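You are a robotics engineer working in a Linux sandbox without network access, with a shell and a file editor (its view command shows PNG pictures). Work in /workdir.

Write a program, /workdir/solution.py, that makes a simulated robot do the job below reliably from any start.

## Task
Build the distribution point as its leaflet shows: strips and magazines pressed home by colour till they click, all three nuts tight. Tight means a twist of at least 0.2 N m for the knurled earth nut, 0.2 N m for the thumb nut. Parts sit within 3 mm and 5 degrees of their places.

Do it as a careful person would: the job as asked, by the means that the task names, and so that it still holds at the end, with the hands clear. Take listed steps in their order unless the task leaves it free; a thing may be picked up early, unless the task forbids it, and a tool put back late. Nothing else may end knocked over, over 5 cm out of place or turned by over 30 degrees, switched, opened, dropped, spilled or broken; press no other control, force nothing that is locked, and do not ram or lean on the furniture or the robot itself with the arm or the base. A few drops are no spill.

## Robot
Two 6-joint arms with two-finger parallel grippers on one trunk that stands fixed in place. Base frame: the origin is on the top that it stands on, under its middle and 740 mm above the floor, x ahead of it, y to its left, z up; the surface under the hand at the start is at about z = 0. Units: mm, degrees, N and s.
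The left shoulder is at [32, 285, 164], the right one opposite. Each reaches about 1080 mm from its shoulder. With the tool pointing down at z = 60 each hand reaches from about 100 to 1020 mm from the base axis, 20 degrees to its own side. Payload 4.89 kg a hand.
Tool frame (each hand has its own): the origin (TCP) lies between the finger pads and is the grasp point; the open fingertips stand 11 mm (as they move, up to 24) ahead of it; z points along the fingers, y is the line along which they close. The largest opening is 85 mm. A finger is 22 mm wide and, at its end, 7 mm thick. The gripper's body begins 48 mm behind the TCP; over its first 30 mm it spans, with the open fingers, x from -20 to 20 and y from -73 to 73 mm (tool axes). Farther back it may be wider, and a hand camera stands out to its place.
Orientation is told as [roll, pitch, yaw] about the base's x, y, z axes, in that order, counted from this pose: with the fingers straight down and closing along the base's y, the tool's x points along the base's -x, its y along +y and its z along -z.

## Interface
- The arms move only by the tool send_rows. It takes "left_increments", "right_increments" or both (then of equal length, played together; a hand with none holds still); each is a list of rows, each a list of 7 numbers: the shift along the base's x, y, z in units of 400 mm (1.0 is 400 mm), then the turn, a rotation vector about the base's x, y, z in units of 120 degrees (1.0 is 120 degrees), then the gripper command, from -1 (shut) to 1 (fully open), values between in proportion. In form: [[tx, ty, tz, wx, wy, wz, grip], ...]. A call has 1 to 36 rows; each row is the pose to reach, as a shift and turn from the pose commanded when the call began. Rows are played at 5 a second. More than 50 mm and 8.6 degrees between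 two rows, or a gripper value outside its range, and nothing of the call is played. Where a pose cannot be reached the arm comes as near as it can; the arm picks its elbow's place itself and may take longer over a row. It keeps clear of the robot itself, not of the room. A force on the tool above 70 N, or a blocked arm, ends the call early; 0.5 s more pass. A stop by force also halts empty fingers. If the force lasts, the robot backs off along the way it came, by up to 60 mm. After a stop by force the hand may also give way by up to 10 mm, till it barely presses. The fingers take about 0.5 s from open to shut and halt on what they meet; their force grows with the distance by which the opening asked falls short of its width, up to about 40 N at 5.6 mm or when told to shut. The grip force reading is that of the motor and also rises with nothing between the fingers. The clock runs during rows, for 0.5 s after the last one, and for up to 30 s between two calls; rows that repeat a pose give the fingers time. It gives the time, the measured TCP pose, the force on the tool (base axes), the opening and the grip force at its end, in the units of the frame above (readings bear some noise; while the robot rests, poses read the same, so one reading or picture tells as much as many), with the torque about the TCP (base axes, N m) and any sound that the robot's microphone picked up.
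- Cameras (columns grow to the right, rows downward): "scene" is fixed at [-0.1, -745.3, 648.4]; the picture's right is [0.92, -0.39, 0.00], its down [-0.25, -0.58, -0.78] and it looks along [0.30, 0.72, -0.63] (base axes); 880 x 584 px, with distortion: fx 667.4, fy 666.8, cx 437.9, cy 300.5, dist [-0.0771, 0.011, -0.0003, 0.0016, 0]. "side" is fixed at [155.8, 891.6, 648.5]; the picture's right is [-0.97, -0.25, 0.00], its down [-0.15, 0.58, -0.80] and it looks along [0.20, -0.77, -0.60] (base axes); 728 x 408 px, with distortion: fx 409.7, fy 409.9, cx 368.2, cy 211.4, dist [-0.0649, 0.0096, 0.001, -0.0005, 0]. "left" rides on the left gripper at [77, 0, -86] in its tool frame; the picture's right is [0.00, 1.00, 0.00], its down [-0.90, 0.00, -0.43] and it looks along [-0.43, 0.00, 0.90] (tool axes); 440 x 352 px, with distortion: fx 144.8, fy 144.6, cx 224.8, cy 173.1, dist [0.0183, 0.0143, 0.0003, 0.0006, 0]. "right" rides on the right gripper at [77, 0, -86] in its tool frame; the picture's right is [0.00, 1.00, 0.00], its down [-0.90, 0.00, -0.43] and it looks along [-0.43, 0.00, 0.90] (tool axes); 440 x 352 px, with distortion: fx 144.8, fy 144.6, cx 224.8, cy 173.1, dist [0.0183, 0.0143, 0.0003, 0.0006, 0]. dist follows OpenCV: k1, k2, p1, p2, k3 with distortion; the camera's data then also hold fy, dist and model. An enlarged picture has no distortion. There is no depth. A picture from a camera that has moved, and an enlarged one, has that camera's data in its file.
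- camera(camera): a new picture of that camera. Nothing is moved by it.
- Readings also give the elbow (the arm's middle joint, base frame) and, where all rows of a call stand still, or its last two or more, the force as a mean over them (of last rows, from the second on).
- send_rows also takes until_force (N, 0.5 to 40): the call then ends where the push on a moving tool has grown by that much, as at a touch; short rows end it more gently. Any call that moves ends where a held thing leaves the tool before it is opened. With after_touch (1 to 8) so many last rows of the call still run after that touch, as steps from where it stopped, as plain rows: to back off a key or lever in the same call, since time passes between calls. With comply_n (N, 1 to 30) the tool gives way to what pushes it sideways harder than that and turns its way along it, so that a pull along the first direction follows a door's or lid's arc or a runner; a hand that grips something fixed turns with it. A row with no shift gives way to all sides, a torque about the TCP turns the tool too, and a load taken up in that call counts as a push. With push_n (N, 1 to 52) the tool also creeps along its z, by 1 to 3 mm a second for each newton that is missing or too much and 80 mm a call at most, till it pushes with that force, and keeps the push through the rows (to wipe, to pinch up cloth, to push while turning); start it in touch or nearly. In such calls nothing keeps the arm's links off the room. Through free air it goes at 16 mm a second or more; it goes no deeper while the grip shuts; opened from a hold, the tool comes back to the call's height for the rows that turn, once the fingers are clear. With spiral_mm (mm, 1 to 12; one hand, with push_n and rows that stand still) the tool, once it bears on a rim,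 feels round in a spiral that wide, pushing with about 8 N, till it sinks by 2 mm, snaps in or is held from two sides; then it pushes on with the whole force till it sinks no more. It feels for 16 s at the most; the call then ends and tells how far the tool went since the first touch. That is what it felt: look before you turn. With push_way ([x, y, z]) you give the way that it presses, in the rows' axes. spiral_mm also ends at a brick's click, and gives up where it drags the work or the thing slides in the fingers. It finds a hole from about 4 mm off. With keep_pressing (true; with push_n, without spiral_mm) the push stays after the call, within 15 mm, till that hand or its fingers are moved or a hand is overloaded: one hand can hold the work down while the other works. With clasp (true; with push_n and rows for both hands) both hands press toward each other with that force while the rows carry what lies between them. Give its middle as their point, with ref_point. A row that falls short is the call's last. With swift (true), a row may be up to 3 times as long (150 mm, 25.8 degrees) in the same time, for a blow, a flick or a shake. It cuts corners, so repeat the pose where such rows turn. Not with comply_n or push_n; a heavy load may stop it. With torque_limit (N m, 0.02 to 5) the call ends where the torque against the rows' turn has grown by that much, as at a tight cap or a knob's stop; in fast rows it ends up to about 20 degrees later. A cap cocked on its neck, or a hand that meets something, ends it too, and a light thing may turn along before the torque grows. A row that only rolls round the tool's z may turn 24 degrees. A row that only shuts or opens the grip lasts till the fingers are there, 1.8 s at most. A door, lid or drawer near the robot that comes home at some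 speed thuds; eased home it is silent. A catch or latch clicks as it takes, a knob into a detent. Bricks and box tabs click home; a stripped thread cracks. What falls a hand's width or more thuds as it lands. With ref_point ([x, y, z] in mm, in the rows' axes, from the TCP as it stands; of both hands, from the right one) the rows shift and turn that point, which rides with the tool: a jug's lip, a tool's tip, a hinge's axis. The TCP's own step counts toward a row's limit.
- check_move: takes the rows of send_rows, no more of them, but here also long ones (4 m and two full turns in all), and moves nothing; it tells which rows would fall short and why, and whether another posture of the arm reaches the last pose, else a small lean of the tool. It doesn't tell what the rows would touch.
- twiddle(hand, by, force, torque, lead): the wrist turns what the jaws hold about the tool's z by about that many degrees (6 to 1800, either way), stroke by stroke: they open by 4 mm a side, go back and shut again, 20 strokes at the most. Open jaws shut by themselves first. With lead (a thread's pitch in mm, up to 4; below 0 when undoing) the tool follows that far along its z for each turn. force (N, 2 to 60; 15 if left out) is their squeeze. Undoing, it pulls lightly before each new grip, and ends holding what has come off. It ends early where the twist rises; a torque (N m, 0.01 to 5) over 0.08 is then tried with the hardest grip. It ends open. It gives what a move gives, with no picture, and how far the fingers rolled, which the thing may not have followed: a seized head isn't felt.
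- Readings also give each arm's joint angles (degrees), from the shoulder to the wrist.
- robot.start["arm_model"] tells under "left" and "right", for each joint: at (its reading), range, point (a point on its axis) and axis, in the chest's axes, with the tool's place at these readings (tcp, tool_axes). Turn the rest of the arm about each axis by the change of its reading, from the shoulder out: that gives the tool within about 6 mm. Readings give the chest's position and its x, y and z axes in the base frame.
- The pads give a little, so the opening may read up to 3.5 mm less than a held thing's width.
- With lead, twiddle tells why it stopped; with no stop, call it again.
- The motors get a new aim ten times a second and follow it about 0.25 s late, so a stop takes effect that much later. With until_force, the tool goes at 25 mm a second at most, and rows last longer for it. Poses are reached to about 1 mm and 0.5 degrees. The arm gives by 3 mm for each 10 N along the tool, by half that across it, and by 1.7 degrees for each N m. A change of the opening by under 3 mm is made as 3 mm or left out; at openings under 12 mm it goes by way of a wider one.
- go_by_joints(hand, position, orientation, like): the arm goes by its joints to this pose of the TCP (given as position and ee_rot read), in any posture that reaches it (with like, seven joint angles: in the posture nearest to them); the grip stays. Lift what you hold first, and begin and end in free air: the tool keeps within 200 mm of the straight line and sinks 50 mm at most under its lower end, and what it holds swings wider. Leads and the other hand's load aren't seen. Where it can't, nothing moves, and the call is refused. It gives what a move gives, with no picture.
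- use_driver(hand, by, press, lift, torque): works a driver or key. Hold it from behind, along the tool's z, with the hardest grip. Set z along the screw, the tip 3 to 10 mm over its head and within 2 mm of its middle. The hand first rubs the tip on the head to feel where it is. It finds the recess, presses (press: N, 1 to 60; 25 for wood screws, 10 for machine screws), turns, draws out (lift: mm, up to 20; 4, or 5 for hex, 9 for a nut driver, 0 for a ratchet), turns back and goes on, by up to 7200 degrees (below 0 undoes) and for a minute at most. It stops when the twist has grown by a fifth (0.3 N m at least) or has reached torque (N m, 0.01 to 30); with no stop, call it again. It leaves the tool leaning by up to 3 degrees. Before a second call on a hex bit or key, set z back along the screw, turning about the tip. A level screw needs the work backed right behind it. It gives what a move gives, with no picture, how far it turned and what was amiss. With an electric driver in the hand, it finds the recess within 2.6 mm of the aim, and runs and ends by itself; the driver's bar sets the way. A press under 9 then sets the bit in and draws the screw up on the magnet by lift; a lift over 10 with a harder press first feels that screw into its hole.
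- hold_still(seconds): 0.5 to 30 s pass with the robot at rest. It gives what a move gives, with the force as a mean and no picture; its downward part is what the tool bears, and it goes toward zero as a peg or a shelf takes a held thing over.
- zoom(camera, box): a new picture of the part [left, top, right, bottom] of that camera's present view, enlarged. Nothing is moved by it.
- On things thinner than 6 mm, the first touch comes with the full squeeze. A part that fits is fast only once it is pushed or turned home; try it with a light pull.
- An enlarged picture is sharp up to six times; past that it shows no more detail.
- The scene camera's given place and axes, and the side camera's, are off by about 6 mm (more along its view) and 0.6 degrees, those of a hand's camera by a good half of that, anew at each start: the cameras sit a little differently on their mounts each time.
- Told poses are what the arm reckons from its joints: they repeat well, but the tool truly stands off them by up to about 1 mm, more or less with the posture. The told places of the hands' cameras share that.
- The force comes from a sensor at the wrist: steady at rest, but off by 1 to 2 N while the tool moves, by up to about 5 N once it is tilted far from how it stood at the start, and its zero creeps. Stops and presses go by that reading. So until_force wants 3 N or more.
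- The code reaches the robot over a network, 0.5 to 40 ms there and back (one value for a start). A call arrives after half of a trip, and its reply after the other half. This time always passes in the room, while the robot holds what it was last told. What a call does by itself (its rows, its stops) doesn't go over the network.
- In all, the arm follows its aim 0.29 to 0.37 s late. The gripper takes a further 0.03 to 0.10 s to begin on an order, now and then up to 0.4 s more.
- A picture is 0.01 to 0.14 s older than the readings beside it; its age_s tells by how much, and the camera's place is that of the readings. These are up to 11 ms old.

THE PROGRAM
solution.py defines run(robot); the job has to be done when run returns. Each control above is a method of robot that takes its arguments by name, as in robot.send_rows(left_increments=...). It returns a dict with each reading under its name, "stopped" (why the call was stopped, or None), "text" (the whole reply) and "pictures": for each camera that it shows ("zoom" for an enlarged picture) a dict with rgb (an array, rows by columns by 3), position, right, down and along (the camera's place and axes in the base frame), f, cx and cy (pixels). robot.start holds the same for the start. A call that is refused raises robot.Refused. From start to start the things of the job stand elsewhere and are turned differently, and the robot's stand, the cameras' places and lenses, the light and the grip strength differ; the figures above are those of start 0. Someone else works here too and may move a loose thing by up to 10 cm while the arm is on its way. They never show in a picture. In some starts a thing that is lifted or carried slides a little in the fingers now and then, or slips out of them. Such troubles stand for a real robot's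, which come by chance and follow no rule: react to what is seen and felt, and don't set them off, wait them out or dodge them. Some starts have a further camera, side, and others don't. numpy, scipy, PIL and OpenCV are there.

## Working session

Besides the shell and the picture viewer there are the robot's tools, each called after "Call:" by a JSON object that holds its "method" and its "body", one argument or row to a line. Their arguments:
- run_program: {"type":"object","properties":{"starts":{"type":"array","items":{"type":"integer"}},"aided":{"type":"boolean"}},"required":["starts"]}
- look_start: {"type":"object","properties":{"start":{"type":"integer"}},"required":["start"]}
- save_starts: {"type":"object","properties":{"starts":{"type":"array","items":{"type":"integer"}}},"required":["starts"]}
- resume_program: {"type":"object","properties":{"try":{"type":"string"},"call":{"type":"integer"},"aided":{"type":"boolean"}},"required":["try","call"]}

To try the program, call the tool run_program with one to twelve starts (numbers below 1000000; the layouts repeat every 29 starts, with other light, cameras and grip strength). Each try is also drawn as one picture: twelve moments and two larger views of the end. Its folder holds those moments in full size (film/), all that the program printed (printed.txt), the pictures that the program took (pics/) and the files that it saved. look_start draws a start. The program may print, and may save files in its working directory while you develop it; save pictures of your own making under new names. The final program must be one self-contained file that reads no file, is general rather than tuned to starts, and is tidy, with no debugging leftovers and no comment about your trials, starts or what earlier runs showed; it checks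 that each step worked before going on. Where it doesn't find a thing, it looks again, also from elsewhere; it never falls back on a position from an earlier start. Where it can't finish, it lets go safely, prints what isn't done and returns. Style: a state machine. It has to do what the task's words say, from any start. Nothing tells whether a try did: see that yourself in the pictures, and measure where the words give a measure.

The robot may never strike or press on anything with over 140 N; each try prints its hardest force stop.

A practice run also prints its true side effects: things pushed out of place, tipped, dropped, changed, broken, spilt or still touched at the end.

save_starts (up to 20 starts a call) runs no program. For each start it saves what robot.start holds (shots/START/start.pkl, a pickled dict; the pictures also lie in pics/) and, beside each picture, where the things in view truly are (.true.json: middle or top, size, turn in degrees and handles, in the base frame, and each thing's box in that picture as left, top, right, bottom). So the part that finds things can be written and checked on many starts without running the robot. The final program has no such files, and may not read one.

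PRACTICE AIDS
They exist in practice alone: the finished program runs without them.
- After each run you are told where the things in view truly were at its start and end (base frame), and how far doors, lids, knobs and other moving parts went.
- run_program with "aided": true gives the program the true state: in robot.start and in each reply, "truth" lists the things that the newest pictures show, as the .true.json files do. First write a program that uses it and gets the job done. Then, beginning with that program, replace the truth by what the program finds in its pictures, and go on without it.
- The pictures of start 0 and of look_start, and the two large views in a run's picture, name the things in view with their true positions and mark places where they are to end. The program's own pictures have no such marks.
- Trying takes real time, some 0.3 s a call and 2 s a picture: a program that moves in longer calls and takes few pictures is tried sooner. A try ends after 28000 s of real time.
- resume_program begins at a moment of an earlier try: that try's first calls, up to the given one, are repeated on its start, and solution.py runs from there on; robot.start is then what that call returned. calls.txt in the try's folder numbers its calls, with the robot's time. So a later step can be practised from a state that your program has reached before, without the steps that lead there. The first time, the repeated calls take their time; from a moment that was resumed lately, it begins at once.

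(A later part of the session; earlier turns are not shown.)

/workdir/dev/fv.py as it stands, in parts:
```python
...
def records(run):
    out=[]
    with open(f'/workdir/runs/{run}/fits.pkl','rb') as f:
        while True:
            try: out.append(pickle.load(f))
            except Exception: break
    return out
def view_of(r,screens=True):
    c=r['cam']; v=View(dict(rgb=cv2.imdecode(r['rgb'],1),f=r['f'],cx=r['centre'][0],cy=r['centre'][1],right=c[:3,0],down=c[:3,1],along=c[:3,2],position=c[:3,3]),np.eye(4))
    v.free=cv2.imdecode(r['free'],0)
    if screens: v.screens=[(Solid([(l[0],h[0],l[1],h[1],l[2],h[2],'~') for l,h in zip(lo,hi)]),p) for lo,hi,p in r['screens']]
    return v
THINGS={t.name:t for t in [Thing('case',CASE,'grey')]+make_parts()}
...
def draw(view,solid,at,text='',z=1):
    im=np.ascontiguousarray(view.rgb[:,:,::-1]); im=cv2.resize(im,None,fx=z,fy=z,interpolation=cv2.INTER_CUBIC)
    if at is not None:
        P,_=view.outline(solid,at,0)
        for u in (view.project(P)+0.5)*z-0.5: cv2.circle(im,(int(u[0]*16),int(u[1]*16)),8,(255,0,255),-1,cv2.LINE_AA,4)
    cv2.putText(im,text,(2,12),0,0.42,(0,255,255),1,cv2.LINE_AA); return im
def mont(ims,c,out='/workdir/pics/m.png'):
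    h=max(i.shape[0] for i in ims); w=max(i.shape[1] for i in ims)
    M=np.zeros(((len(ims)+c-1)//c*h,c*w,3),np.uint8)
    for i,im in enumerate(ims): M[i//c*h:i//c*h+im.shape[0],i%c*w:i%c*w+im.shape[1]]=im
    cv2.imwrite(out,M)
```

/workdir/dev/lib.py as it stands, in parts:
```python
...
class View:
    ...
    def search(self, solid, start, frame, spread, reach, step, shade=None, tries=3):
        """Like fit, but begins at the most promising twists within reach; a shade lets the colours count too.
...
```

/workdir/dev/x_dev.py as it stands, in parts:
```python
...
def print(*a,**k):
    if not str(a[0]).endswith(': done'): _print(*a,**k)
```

View /workdir/pics/m2.png

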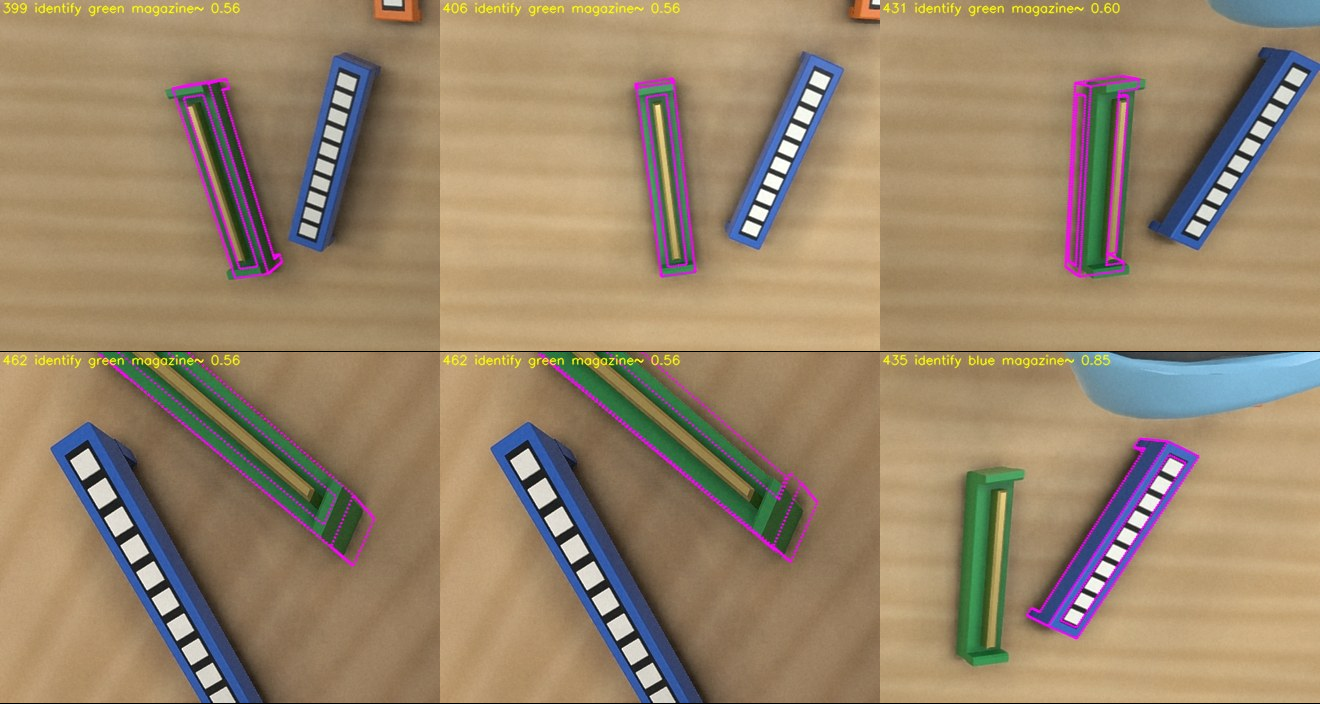

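View /workdir/pics/m.png

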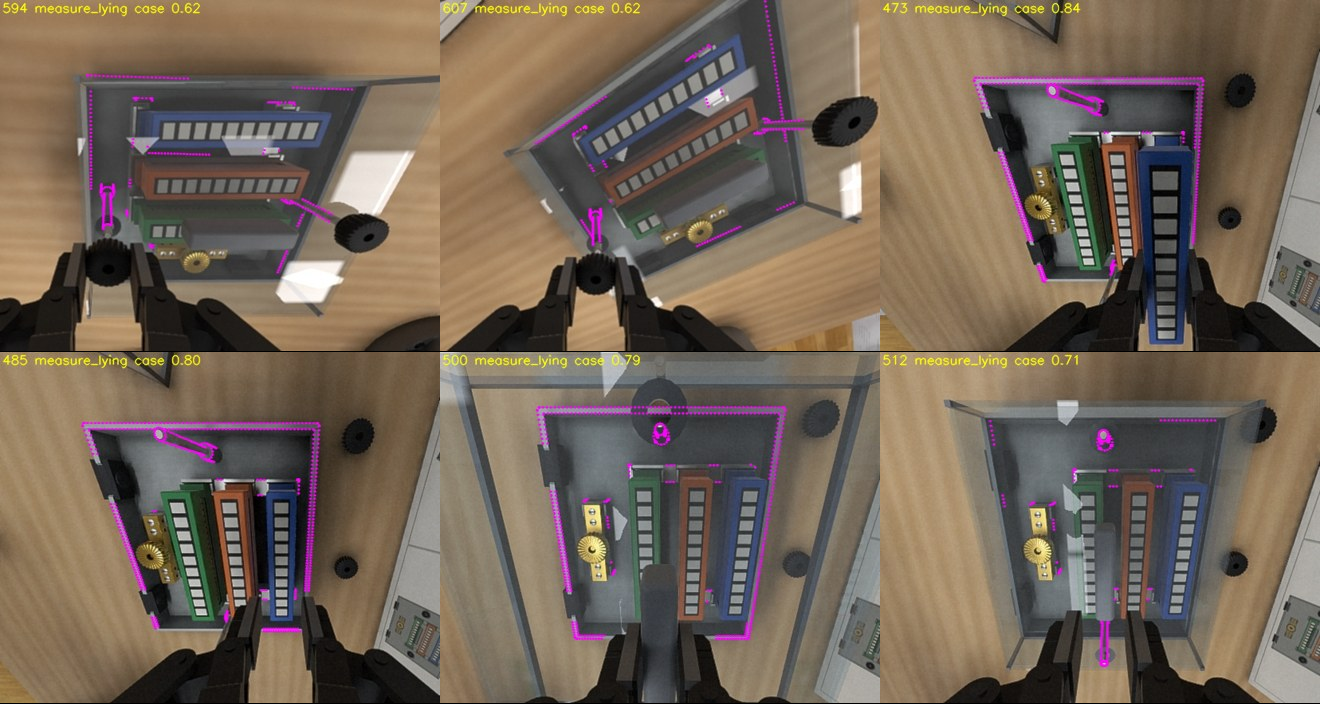

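```bash
cd /workdir/runs; ls; grep -l "left the tool" */log.txt */calls.txt */printed.txt 2>/dev/null; cd ../dev; python3 sl.py 020_start2 280 281 all | cut -c1-300;  python3 sl.py 020_start2 304 304 all | cut -c1-300; python3 sl.py 020_start2 373 376 all | cut -c1-300; for r in 018_start0 019_start0 020_start0 020_start2 020_start3 020_start5; do echo $r; python3 sl.py $r 2>/dev/null| grep -E "TROUBLE" | cut -c1-150; done
```

```text
003_start0
004_start0
005_start0
006_start0
007_start0
008_start0
009_start0
010_start0
011_start0
012_start0
013_start0
014_start0
015_start1
015_start11
015_start13
015_start15
015_start18
015_start2
015_start22
015_start26
015_start3
015_start4
015_start7
015_start8
016_start0
017_start0
018_start0
018_start1
018_start10
018_start2
019_start0
019_start1
019_start10
019_start2
020_start0
020_start2
020_start3
020_start5
019_start0/log.txt
020_start2/log.txt
009_start0/printed.txt
019_start0/printed.txt
020_start2/printed.txt
see 280_119 learn_hold blue strip q=0.80 like=0.00 d=[-0.2 -0.3 -0.2 -0.4 -0.2 0] at=[401.8 -183.1 -0.5] yaw=79.0 up=[0 0 1] px=2.0 cpu=0.0
#281 L {left: 5r [0,0,70,0,0,0,-1]} -> t494.8; p[401.3,-181.7,97.1]; r[-0.1,-0.1,-101.1]; F[-0.4,-0.2,-0.1]; M[0.04,-0.09,0.02]; w0.0; ff30.1;  STOP 5 (left hand): the held thing left the tool; =meas
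TROUBLE in grip: the left arm did not get through: STOP 5 (left hand): the held thing left the tool; =meas
STATE recover blue strip left t=495 call=281 way=(180,0,0,0,16) hold=[-0.2 -0.3 -0.2 -0.4 -0.2 0]
#304 R {right: 5r [0,0,70,0,0,0,-1]} -> t526.7; p[387.8,-142.8,97.4]; r[-0.2,0.6,70.8]; F[0.3,-0.9,-0.6]; M[0.13,0.02,-0.04]; w0.0; ff29.3;  STOP 5 (right hand): the held thing left the tool; =meas
TROUBLE in grip: the right arm did not get through: STOP 5 (right hand): the held thing left the tool; =meas
STATE recover blue strip right t=527 call=304 way=(0,38,0,0,16) hold=[-0.2 0 0.0 0.1 0.1 0.2]
#373 L {left: 5r [0,0,70,0,0,0,-1]} -> t619.8; p[262.1,-380.3,97.3]; r[0,0.7,168.1]; F[-0.8,-0.2,-0.4]; M[0.06,-0.09,0.02]; w27.2; ff37.9;
see 374_149 hold green magazine* q=0.80 like=0.00 d=[0 0.1 0 0 0.1 -0] at=[302.6 -375.0 80.2] yaw=168.1 up=[0 -1.0 -0] px=2.0 cpu=0.0
STATE hand_over green magazine left t=620 call=374 way=(0,38,0,0,16) hold=[0.4 0.1 1.0 0.3 0 0]
#375 L check_move {left: 13r [29.7,383,175.5,-45.1,5.4,10.9,-1]} -> every row is in reach
#376 L {left: 14r [29.7,383,175.5,-45.1,5.4,10.9,-1]} -> t622.4; p[318,-253.7,186.9]; r[12.4,-3.4,172.2]; F[-0.6,0.3,1.7]; M[0,-0.12,0.03]; w0.0; ff29.7;  heard: thud; STOP 6 (left hand): the held thing left the tool; =meas
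TROUBLE in hand_over: the left arm did not get through: STOP 6 (left hand): the held thing left the tool; =meas
STATE recover green magazine left t=622 call=376 way=(0,38,0,0,16) hold=[0.4 0.1 1.0 0.3 0 0]
018_start0
019_start0
TROUBLE in carry: no free way was found for the left arm
TROUBLE in line_up: it could not be lined up
TROUBLE in carry: the right arm did not get through: STOP 8 (right hand): the held thing left the tool; =meas
TROUBLE in carry: the first thumb nut is not seen in the fingers
TROUBLE in line_up: it could not be lined up
TROUBLE in line_up: it could not be lined up
020_start0
TROUBLE in put_down: the right arm did not get through: STOP 14 (right hand): the arm was blocked; =meas
TROUBLE in put_down: the right arm did not get through: STOP 3 (right hand): the force on the tool passed its limit at 70 N (the readings are from aft
TROUBLE in put_down: the right arm did not get through: STOP 2 (right hand): the arm was blocked (hand on something outside); =meas
020_start2
TROUBLE in grip: the left arm did not get through: STOP 5 (left hand): the held thing left the tool; =meas
TROUBLE in grip: the right arm did not get through: STOP 5 (right hand): the held thing left the tool; =meas
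TROUBLE in hand_over: the left arm did not get through: STOP 6 (left hand): the held thing left the tool; =meas
020_start3
TROUBLE in grip: the earth bar is not where it was
TROUBLE in check: it sits 3.3 mm and 1.1 degrees off its seat
TROUBLE in approach: no free way was found for the left arm
TROUBLE in grip: the second thumb nut is not where it was
TROUBLE in grip: the second thumb nut is not where it was
TROUBLE in line_up: its seat is not where it was
TROUBLE in tighten: it did not get tight: it turns on and on
020_start5
TROUBLE in check: it sits 2.9 mm and 2.9 degrees off its seat
TROUBLE in carry: the case is not where it was
```

```bash
cd /workdir/dev; cat fv.py q1.py; head -3 ../layouts.txt; python3 - <<'E'
import re,glob
for r in ['020_start0','020_start2','020_start3','020_start5']:
    print(r); last=None
    for e in open(f'/workdir/runs/{r}/log.txt'):
        m=re.search(r'STATE (\w+) (.*?) (left|right) t=(\d+) call=(\d+).*hold=\[(.*)\]',e)
        if m:
            h=list(map(float,m.group(6).split()))
            if last and last[0]==(m.group(2),m.group(3)) and max(abs(a-b) for a,b in zip(h,last[1]))>1.2: print('  ',m.group(1),m.group(2),m.group(5),[round(a-b,1) for a,b in zip(h,last[1])])
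            elif m.group(1)=='choose' and (not last or last[0]!=(m.group(2),m.group(3))) and max(map(abs,h[1:]))>1.6: print('   first',m.group(2),m.group(5),h)
            last=((m.group(2),m.group(3)),h)
E
```

```text
# load fits.pkl records as Views
import pickle,sys,numpy as np,cv2
sys.path.insert(0,'/workdir/dev')
from lib import *
def records(run):
    out=[]
    with open(f'/workdir/runs/{run}/fits.pkl','rb') as f:
        while True:
            try: out.append(pickle.load(f))
            except Exception: break
    return out
def view_of(r,screens=True):
    c=r['cam']; v=View(dict(rgb=cv2.imdecode(r['rgb'],1),f=r['f'],cx=r['centre'][0],cy=r['centre'][1],right=c[:3,0],down=c[:3,1],along=c[:3,2],position=c[:3,3]),np.eye(4))
    v.free=cv2.imdecode(r['free'],0)
    if screens: v.screens=[(Solid([(l[0],h[0],l[1],h[1],l[2],h[2],'~') for l,h in zip(lo,hi)]),p) for lo,hi,p in r['screens']]
    return v
THINGS={t.name:t for t in [Thing('case',CASE,'grey')]+make_parts()}
def f1(v): return '['+' '.join('%5.1f'%x for x in v)+']'
def draw(view,solid,at,text='',z=1):
    im=np.ascontiguousarray(view.rgb[:,:,::-1]); im=cv2.resize(im,None,fx=z,fy=z,interpolation=cv2.INTER_CUBIC)
    if at is not None:
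        P,_=view.outline(solid,at,0)
        for u in (view.project(P)+0.5)*z-0.5: cv2.circle(im,(int(u[0]*16),int(u[1]*16)),8,(255,0,255),-1,cv2.LINE_AA,4)
    cv2.putText(im,text,(2,12),0,0.42,(0,255,255),1,cv2.LINE_AA); return im
def mont(ims,c,out='/workdir/pics/m.png'):
    h=max(i.shape[0] for i in ims); w=max(i.shape[1] for i in ims)
    M=np.zeros(((len(ims)+c-1)//c*h,c*w,3),np.uint8)
    for i,im in enumerate(ims): M[i//c*h:i//c*h+im.shape[0],i%c*w:i%c*w+im.shape[1]]=im
    cv2.imwrite(out,M)
from dv import *
NAMES={'distribution case':'case','cable grommet':'grommet','earth bar':'bar','case cover':'cover','terminal strip':'strip','arrester magazine':'magazine','knurled earth nut':'earth nut','thumb nut':'thumb nut'}
class Fake:
    def __init__(s,st): s.start=st; s.rows=0
def fake_room(s,rng):
    R=Room(Fake(pickle.load(open(f'/workdir/shots/{s}/start.pkl','rb'))))
    for a in R.arms:
        a.can_play=lambda path:True
        def follow(path,opening=None,a=a):
            a.at=path[-1]; a.robot.rows+=len(path)+3.5
            if opening is not None: a.opening=opening
        a.follow=follow
    tr=truth(s); rng.shuffle(tr); bare=np.ones_like(R.bare); leaf=[t for t in tr if 'leaflet' in t['name']]
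    if not any('distribution' in t['name'] for t in leaf): leaf.append({'centre':[630,[t for t in tr if t['name']=='distribution case'][0]['centre'][1]],'size':[420,193]})
    bare[R.cells[...,0]>min(t['centre'][0] for t in leaf)+120]=0
    for t in leaf: bare[(R.cells[...,0]>t['centre'][0]-100)&(abs(R.cells[...,1]-t['centre'][1])<t['size'][0]/2+5)]=0
    R.note_bare(bare)
    for t in tr:
        k=NAMES.get(t['name'])
        th=next((x for x in R.things if k and x.name.endswith(k) and x.pose is None),None)
        if th: th.pose=on_table(*t['centre'][:2],t['yaw'])@th.resting(Z if t['tilt']<45 else Y*rng.choice([1,-1]))
    return R
if __name__=='__main__':
  for s in map(int,sys.argv[2:]):
    t0=time.time(); R=fake_room(s,np.random.default_rng(int(sys.argv[1])+s)); busy=R.arms[0]; log=[]
    for a in R.arms: a.at=shift(z=450-a.at[2,3])@a.at
    try:
        R.travel(R.arms[1],R.arms[1].tool_pose(PARKS[0]))
        for p in R.parts:
          if p.pose is None: log.append(p.name+' unseen'); continue
          for again in range(3):
            w=R.best_pick(p,busy,collections.Counter())
            if not w: log.append(f'{p.name} NOPICK {p.pose[:2,3]}'); p.pose=None; break
            a=w.arm; up=nearest_axis(p.pose[2,:3]); g=p.grip(up,*w[1:5]); op=p.width(up)+w.extra; T=p.pose@g; busy=a
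            R.make_way(a,[T,T@shift(z=-HOVER)]); R.travel(a,T@shift(z=-HOVER),op)
            up=nearest_axis(p.pose[2,:3]); a.part,a.hold,a.opening=p,p.squared(inv(g)),p.width(up); p.pose=None; a.at=shift(z=lift_of(p))@T
            note=a.side[0]+(f'L{w.lean}' if w.lean else '')+(f'T{w.tilt}' if w.tilt else '')+('n' if w.extra<16 else '')
            if up[2]<=0:
                Mt=R.meetings(a)
                if not Mt: log.append(p.name+' NOMEET'); a.part=a.hold=None; break
                m,given,g=Mt[0]; b=R.other(a); R.make_way(a,[given]); R.travel(a,given); T=given@a.hold@g
                R.travel(b,T@shift(z=-HOVER),40); b.at=T; b.part,b.hold,b.opening=p,inv(g),p.kind.width; a.part=a.hold=None; a.opening=48; a.at=given@shift(z=-HOVER)
                a=busy=b; note+=f'>{m:.0f}'
            S=R.seat_options(a,p,a.hold)
            if S:
                T=R.case.pose@p.seat@turn(Z,S[0][1])@inv(a.hold); H=R.hover_over(a,T,p,a.hold)[0]
                R.make_way(a,[T,H]); R.travel(a,H); p.seated=True; a.part=a.hold=None; log.append(note+f'/{S[0][0]:.0f}'); break
            T=R.free_spot(a); H=shift(z=lift_of(p))@T; R.make_way(a,[T,H]); R.travel(a,H); p.pose=T@a.hold; a.part=a.hold=None; log.append(note+' DOWN')
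    except Trouble as e: log.append(f'TROUBLE {p.name} {e}')
    print(s,'cpu',round(time.time()-t0),'s',round(R.arms[0].robot.rows/5),' '.join(log),flush=True)
==  0 ['scene', 'side', 'left', 'right'] [530, 187, 380] [513, -282, 272] 144.8 (352, 440, 3) [  -0. -745.  648.] 667.4 (584, 880, 3)
    magazine (201,-259 y9)(250,-378 y160 T90)(295,-198 y12); grommet (413,-28 y-111)(428,-139 y-69); cover (280,391 y147); case (280,115 y-90); leaflet (588,117 y-90); bar (351,-311 y-60); nut (445,23 y-93); strip (124,-95 y31 T90)(254,-92 y-90)(329,-95 y-98); nut (420,85 y-108)(445,139 y150)
==  1 ['scene', 'side', 'left', 'right'] [583, 175, 293] [653, -282, 292] 144.8 (352, 440, 3) [ 478. -832.  684.] 609.7 (584, 880, 3)
020_start0
   carry earth nut 127 [-23.8, -0.1, 4.9, -0.1, 49.0, 0.0]
020_start2
   line_up earth bar 91 [-0.1, 0.1, 1.9, 0.0, -0.2, 0.0]
   line_up second grommet 185 [0.1, -0.1, 2.6, -0.2, -0.5, 0.2]
   first orange strip 251 [46.7, 0.0, -1.4, 0.6, -0.0, -179.9]
   first blue strip 343 [46.1, 0.1, 2.6, -0.3, -1.8, 0.1]
   line_up blue strip 349 [1.1, -0.2, 3.2, -0.2, -1.9, -0.1]
020_start3
   line_up second grommet 196 [-0.2, 0.1, 1.8, 0.2, 0.3, -0.1]
   line_up orange strip 294 [0.1, -0.1, 4.6, 0.0, 1.7, 0.0]
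   first blue strip 336 [-46.3, 0.1, -0.4, -0.6, 0.3, 180.0]
   line_up blue strip 343 [0.1, -0.2, 3.3, -0.7, -0.7, -360.0]
   first green magazine 391 [-45.6, -0.2, -1.3, 1.2, -0.4, -179.9]
   press green magazine 403 [0.0, 0.0, 0.0, -2.1, 0.6, 360.0]
020_start5
```

```bash
cd /workdir/dev; for r in 020_start2 020_start3 020_start5; do echo $r; python3 sl.py $r 0 9999 all | grep -E "twiddle|STATE tighten|^height" | grep -B2 -E "twiddle" | grep -v "^--" | sed -E 's/\{hand.*-> //; s/r\[.*ff[0-9.]*;//; s/way=.*//' | cut -c1-170; done; python3 sl.py 020_start3 74 82 | cut -c1-200; python3 sl.py 020_start3 355 372 all | cut -c1-260; python3 sl.py 019_start0 0 9999 all | grep -B4 -A1 "left the tool" | cut -c1-250 | head -12
```

```text
020_start2
height 3.72
STATE tighten earth nut right t=154 call=132 
#133 R twiddle t217.8; p[245.4,105.8,63.9];   fingers rolled: 1070.0; strokes: 7
#136 R twiddle t288.1; p[244.2,105.3,59.7];   fingers rolled: 1070.0; strokes: 7
#139 R twiddle t309.2; p[245.2,105.3,60.1];   fingers rolled: 46.0; strokes: 2; stopped: the twist at the wrist rose to the torque asked for
020_start3
height 6.22
STATE tighten earth nut left t=182 call=144 
#145 L twiddle t245.9; p[269.5,-33.8,64.9];   fingers rolled: 1070.0; strokes: 7
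#148 L twiddle t317.4; p[269.6,-34.4,61.6];   fingers rolled: 1070.0; strokes: 7
#150 L twiddle t337.6; p[269.9,-34.1,61.4];   fingers rolled: 46.0; strokes: 2; stopped: the twist at the wrist rose to the torque asked for
height 4.69
STATE tighten first thumb nut left t=855 call=535 
#536 L twiddle t920.2; p[327.9,-121.3,116.6];   fingers rolled: 1070.0; strokes: 7
#538 L twiddle t989.5; p[328.1,-121.3,112.7];   fingers rolled: 1070.0; strokes: 7
#540 L twiddle t1010.1; p[328.2,-121.3,112.7];   fingers rolled: 46.0; strokes: 2; stopped: the twist at the wrist rose to the torque asked for
height 2.78
STATE tighten second thumb nut right t=1102 call=620 
#621 R twiddle t1165.3; p[329.1,52.3,117];   fingers rolled: 1080.0; strokes: 7
#624 R twiddle t1235.3; p[328.1,52.7,114.4];   fingers rolled: 1080.0; strokes: 7
020_start5
height 4.60
STATE tighten earth nut right t=136 call=124 
#125 R twiddle t199.2; p[200,117.4,64.4];   fingers rolled: 1080.0; strokes: 7
#128 R twiddle t269.5; p[199.3,116.6,61.6];   fingers rolled: 1080.0; strokes: 7
#131 R twiddle t289.2; p[199.7,117.3,61.5];   fingers rolled: 18.0; strokes: 2; stopped: the twist at the wrist rose to the torque asked for
height 3.10
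STATE tighten first thumb nut right t=785 call=488 
#489 R twiddle t850.6; p[250.3,-18.1,116.3];   fingers rolled: 1080.0; strokes: 7
#492 R twiddle t923.3; p[250.9,-18.7,112.7];   fingers rolled: 1080.0; strokes: 7
#495 R twiddle t941.9; p[250.7,-18,112.9];   fingers rolled: 0.0; strokes: 2; stopped: the twist at the wrist rose to the torque asked for
height 3.80
STATE tighten second thumb nut right t=973 call=523 
#524 R twiddle t1038.9; p[253.5,154.4,116.9];   fingers rolled: 1080.0; strokes: 7
#527 R twiddle t1109.5; p[252.2,155,113.3];   fingers rolled: 1080.0; strokes: 7
#530 R twiddle t1129.0; p[253.9,155.8,113.5];   fingers rolled: 18.0; strokes: 2; stopped: the twist at the wrist rose to the torque asked for
see 77_30 lying earth bar q=0.85 like=0.82 d=[0.9 0.9 0 0 -0.1 -0.1] at=[205.0 -338.5 -0] yaw=124.3 up=[0 0 1] px=3.1 cpu=0.4
STATE grip earth bar left t=79 call=77 way=(180,0,0,0,16)
see 80_31 lying earth bar q=0.34 like=0.26 d=[-4.1 2.7 0.3 0 0 0.5] at=[205.0 -343.4 0.3] yaw=124.8 up=[0 0 1] px=3.9 cpu=0.2
TROUBLE in grip: the earth bar is not where it was
STATE recover earth bar left t=84 call=80 way=(180,0,0,0,16)
see 355_126 seated blue strip q=0.87 like=0.82 d=[-0.2 0.1 -2.6 -0.5 0.7 -0.1] at=[392.9 -35.0 19.2] yaw=-90.2 up=[0 0 1] px=2.0 cpu=0.2
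STATE approach green magazine left t=611 call=355 way=None
#356 R check_move {right: 6r [-6.8,184.2,0,-0,-0,30,0.2]} -> every row is in reach
#357 R {right: 7r [-6.8,184.2,0,-0,-0,30,0.2]} -> t614.2; p[401.5,-314.6,441.7]; r[-0.1,0.3,-5.3]; F[-0.3,-0.8,0.3]; M[0.1,-0.08,0]; w49.7; ff0.0;
#358 L check_move {left: 13r [-190.4,-437.8,-23.6,1.2,-0.8,-67.6,-0.3]} -> left hand would fall short: row 12,13 (row 12: the arm would meet the robots body; short by 10.0 mm and 1.0 degrees; no clear posture reaches the last pose from here; it does with the t
#359 L check_move {left: 21r [-190.4,-437.8,-23.6,1.2,-0.8,-67.6,-0.3]} -> left hand would fall short: row 20,21 (row 20: the arm would meet the robots body; short by 12.0 mm and 1.0 degrees; no clear posture reaches the last pose from here; it does with the t
#360 L check_move {left: 25r [-190.4,-437.8,-23.6,1.2,-0.8,-67.6,-0.3]} -> left hand would fall short: row 20,21,22,23,24,25 (row 20: the arm would meet the other arm; short by 37.0 mm and 2.0 degrees; no clear posture reaches the last pose from here; it does 
#361 L check_move {left: 17r [-190.4,-437.8,-23.6,1.2,-0.8,-67.6,-0.3]} -> left hand would fall short: row 16,17 (row 16: the arm would meet the robots body; short by 11.0 mm and 1.0 degrees; no clear posture reaches the last pose from here; it does with the t
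#362 L check_move {left: 22r [-190.4,-437.8,-23.6,1.2,-0.8,-67.6,-0.3]} -> left hand would fall short: row 21,22 (row 21: the arm would meet the robots body; short by 31.0 mm and 5.0 degrees; no clear posture reaches the last pose from here; it does with the t
#363 L check_move {left: 30r [-190.4,-437.8,-23.6,1.2,-0.8,-67.6,-0.3]} -> left hand would fall short: row 29,30 (row 29: the arm would meet the robots body; short by 42.0 mm and 4.0 degrees; no clear posture reaches the last pose from here; it does with the t
TROUBLE in approach: no free way was found for the left arm
STATE recover green magazine left t=614 call=363 way=(180,-38,0,0,16)
#364 R hold_still {seconds: 0.5} -> t616.4; p[401.7,-314.8,441.6]; r[-0.1,0.3,-5.3]; mF[-0.35,-0.78,0.46]; M[0.12,-0.1,0.01]; w49.7; ff0.1;
STATE approach green magazine left t=616 call=364 way=(180,-38,0,0,16)
#365 L check_move {left: 30r [-120.3,-409.3,-24.4,1.1,-0.9,-67.5,-0.3]} -> every row is in reach
#366 L {left: 31r [-120.3,-409.3,-24.4,1.1,-0.9,-67.5,0]} -> t623.5; p[273.4,-434.1,97.1]; r[-0.1,0.1,-157.8]; F[0,0.8,0]; M[-0.14,0,0]; w44.9; ff0.0;
see 367_127 lying green magazine q=0.88 like=0.90 d=[-1.2 0.8 0.2 0.2 -0.4 0.2] at=[230.8 -435.6 11.6] yaw=22.5 up=[0 1.0 -0] px=2.3 cpu=0.5
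STATE grip green magazine left t=624 call=367 way=(180,38,0,0,16)
#368 L {left: 4r [-1.9,-0.6,-27,0.2,-0.1,0.2,0]} -> t625.5; p[271.4,-434.4,69.9]; r[0,0.1,-157.8]; F[-0.2,0.3,0]; M[-0.05,-0.03,0]; w44.9; ff0.1;
#369 L {left: 15r [0.2,0.2,-42,0,0,0,0],until_force: 6.0} -> t629.2; p[271.4,-434.2,28.3]; r[0,0.1,-157.8]; F[0.5,0.1,-0.1]; M[-0.03,0.08,0.01]; w44.9; ff0.1;
see 370_128 lying green magazine q=0.88 like=0.96 d=[-0.4 0.1 -0.6 0.5 0.1 -0.1] at=[230.4 -435.7 11.1] yaw=22.4 up=[0 1.0 -0] px=2.9 cpu=0.3
#371 L {left: 2r [0.1,-0.1,-0.9,0.7,0.1,0.1,0],until_force: 6.0} -> t630.6; p[271.6,-434.7,27.7]; r[-0.8,0.4,-157.3]; F[-0.1,0,-0.2]; M[-0.03,-0.02,0]; w44.9; ff0.1;
#372 L {left: 1r [0,0,0,0,0,0,-1]} -> t632.5; p[271.5,-434.7,27.7]; r[-0.8,0.5,-157.3]; mF[-0.07,0.3,0.19]; M[-0.03,-0.05,0]; w27.6; ff36.5;
see 410_200 hold orange magazine q=0.82 like=0.76 d=[-0.6 -0.1 -0.2 0.2 -0.5 0.2] at=[296.6 -198.6 70.6] yaw=12.2 up=[0 0 1] px=2.2 cpu=0.7
see 410_201 grip orange magazine q=0.88 like=0.00 d=[-0.7 -0.1 -0.1 0 -0.4 0.2] at=[296.6 -198.5 70.5] yaw=12.2 up=[0 0 1] px=2.2 cpu=0.0
STATE carry orange magazine right t=670 call=410 way=(0,0,0,0,16) hold=[-0.7 -0.1 -0.1 0 -0.4 0.2]
#411 R check_move {right: 15r [9.9,312.3,50.5,-0.3,0.2,78.4,-1]} -> every row is in reach
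#412 R {right: 16r [9.9,312.3,50.5,-0.3,0.2,78.4,-1]} -> t673.5; p[332.7,-85.1,171.1]; r[0.1,-0.1,44.9]; F[-0.5,-0.8,0.5]; M[0.05,-0.07,0]; w0.0; ff32.2;  heard: thud; STOP 8 (right hand): the held thing left the tool; =meas
TROUBLE in carry: the right arm did not get through: STOP 8 (right hand): the held thing left the tool; =meas
STATE recover orange magazine right t=674 call=412 way=(0,0,0,0,16) hold=[-0.7 -0.1 -0.1 0 -0.4 0.2]
```

```bash
cd /workdir/dev; python3 - <<'E'
from fv import *
ims=[]
for run,ns in (('020_start3',(80,239)),('020_start5',(221,)),('020_start2',(361,))):
    for r in records(run):
        if r['n'] in ns and r['name'] in THINGS: ims.append(draw(view_of(r),THINGS[r['name']].solid,r['at'],f"{run} {r['n']} {r['q']:.2f}",1.5))
R=[r for r in records('020_start5') if 'grommet' in r['name'] and r['caller'] in('measure_lying',)]
for r in R[1:4:2]: ims.append(draw(view_of(r),None,None,'',1.5))
mont(ims,2)
E
```

```text
(no output)
```

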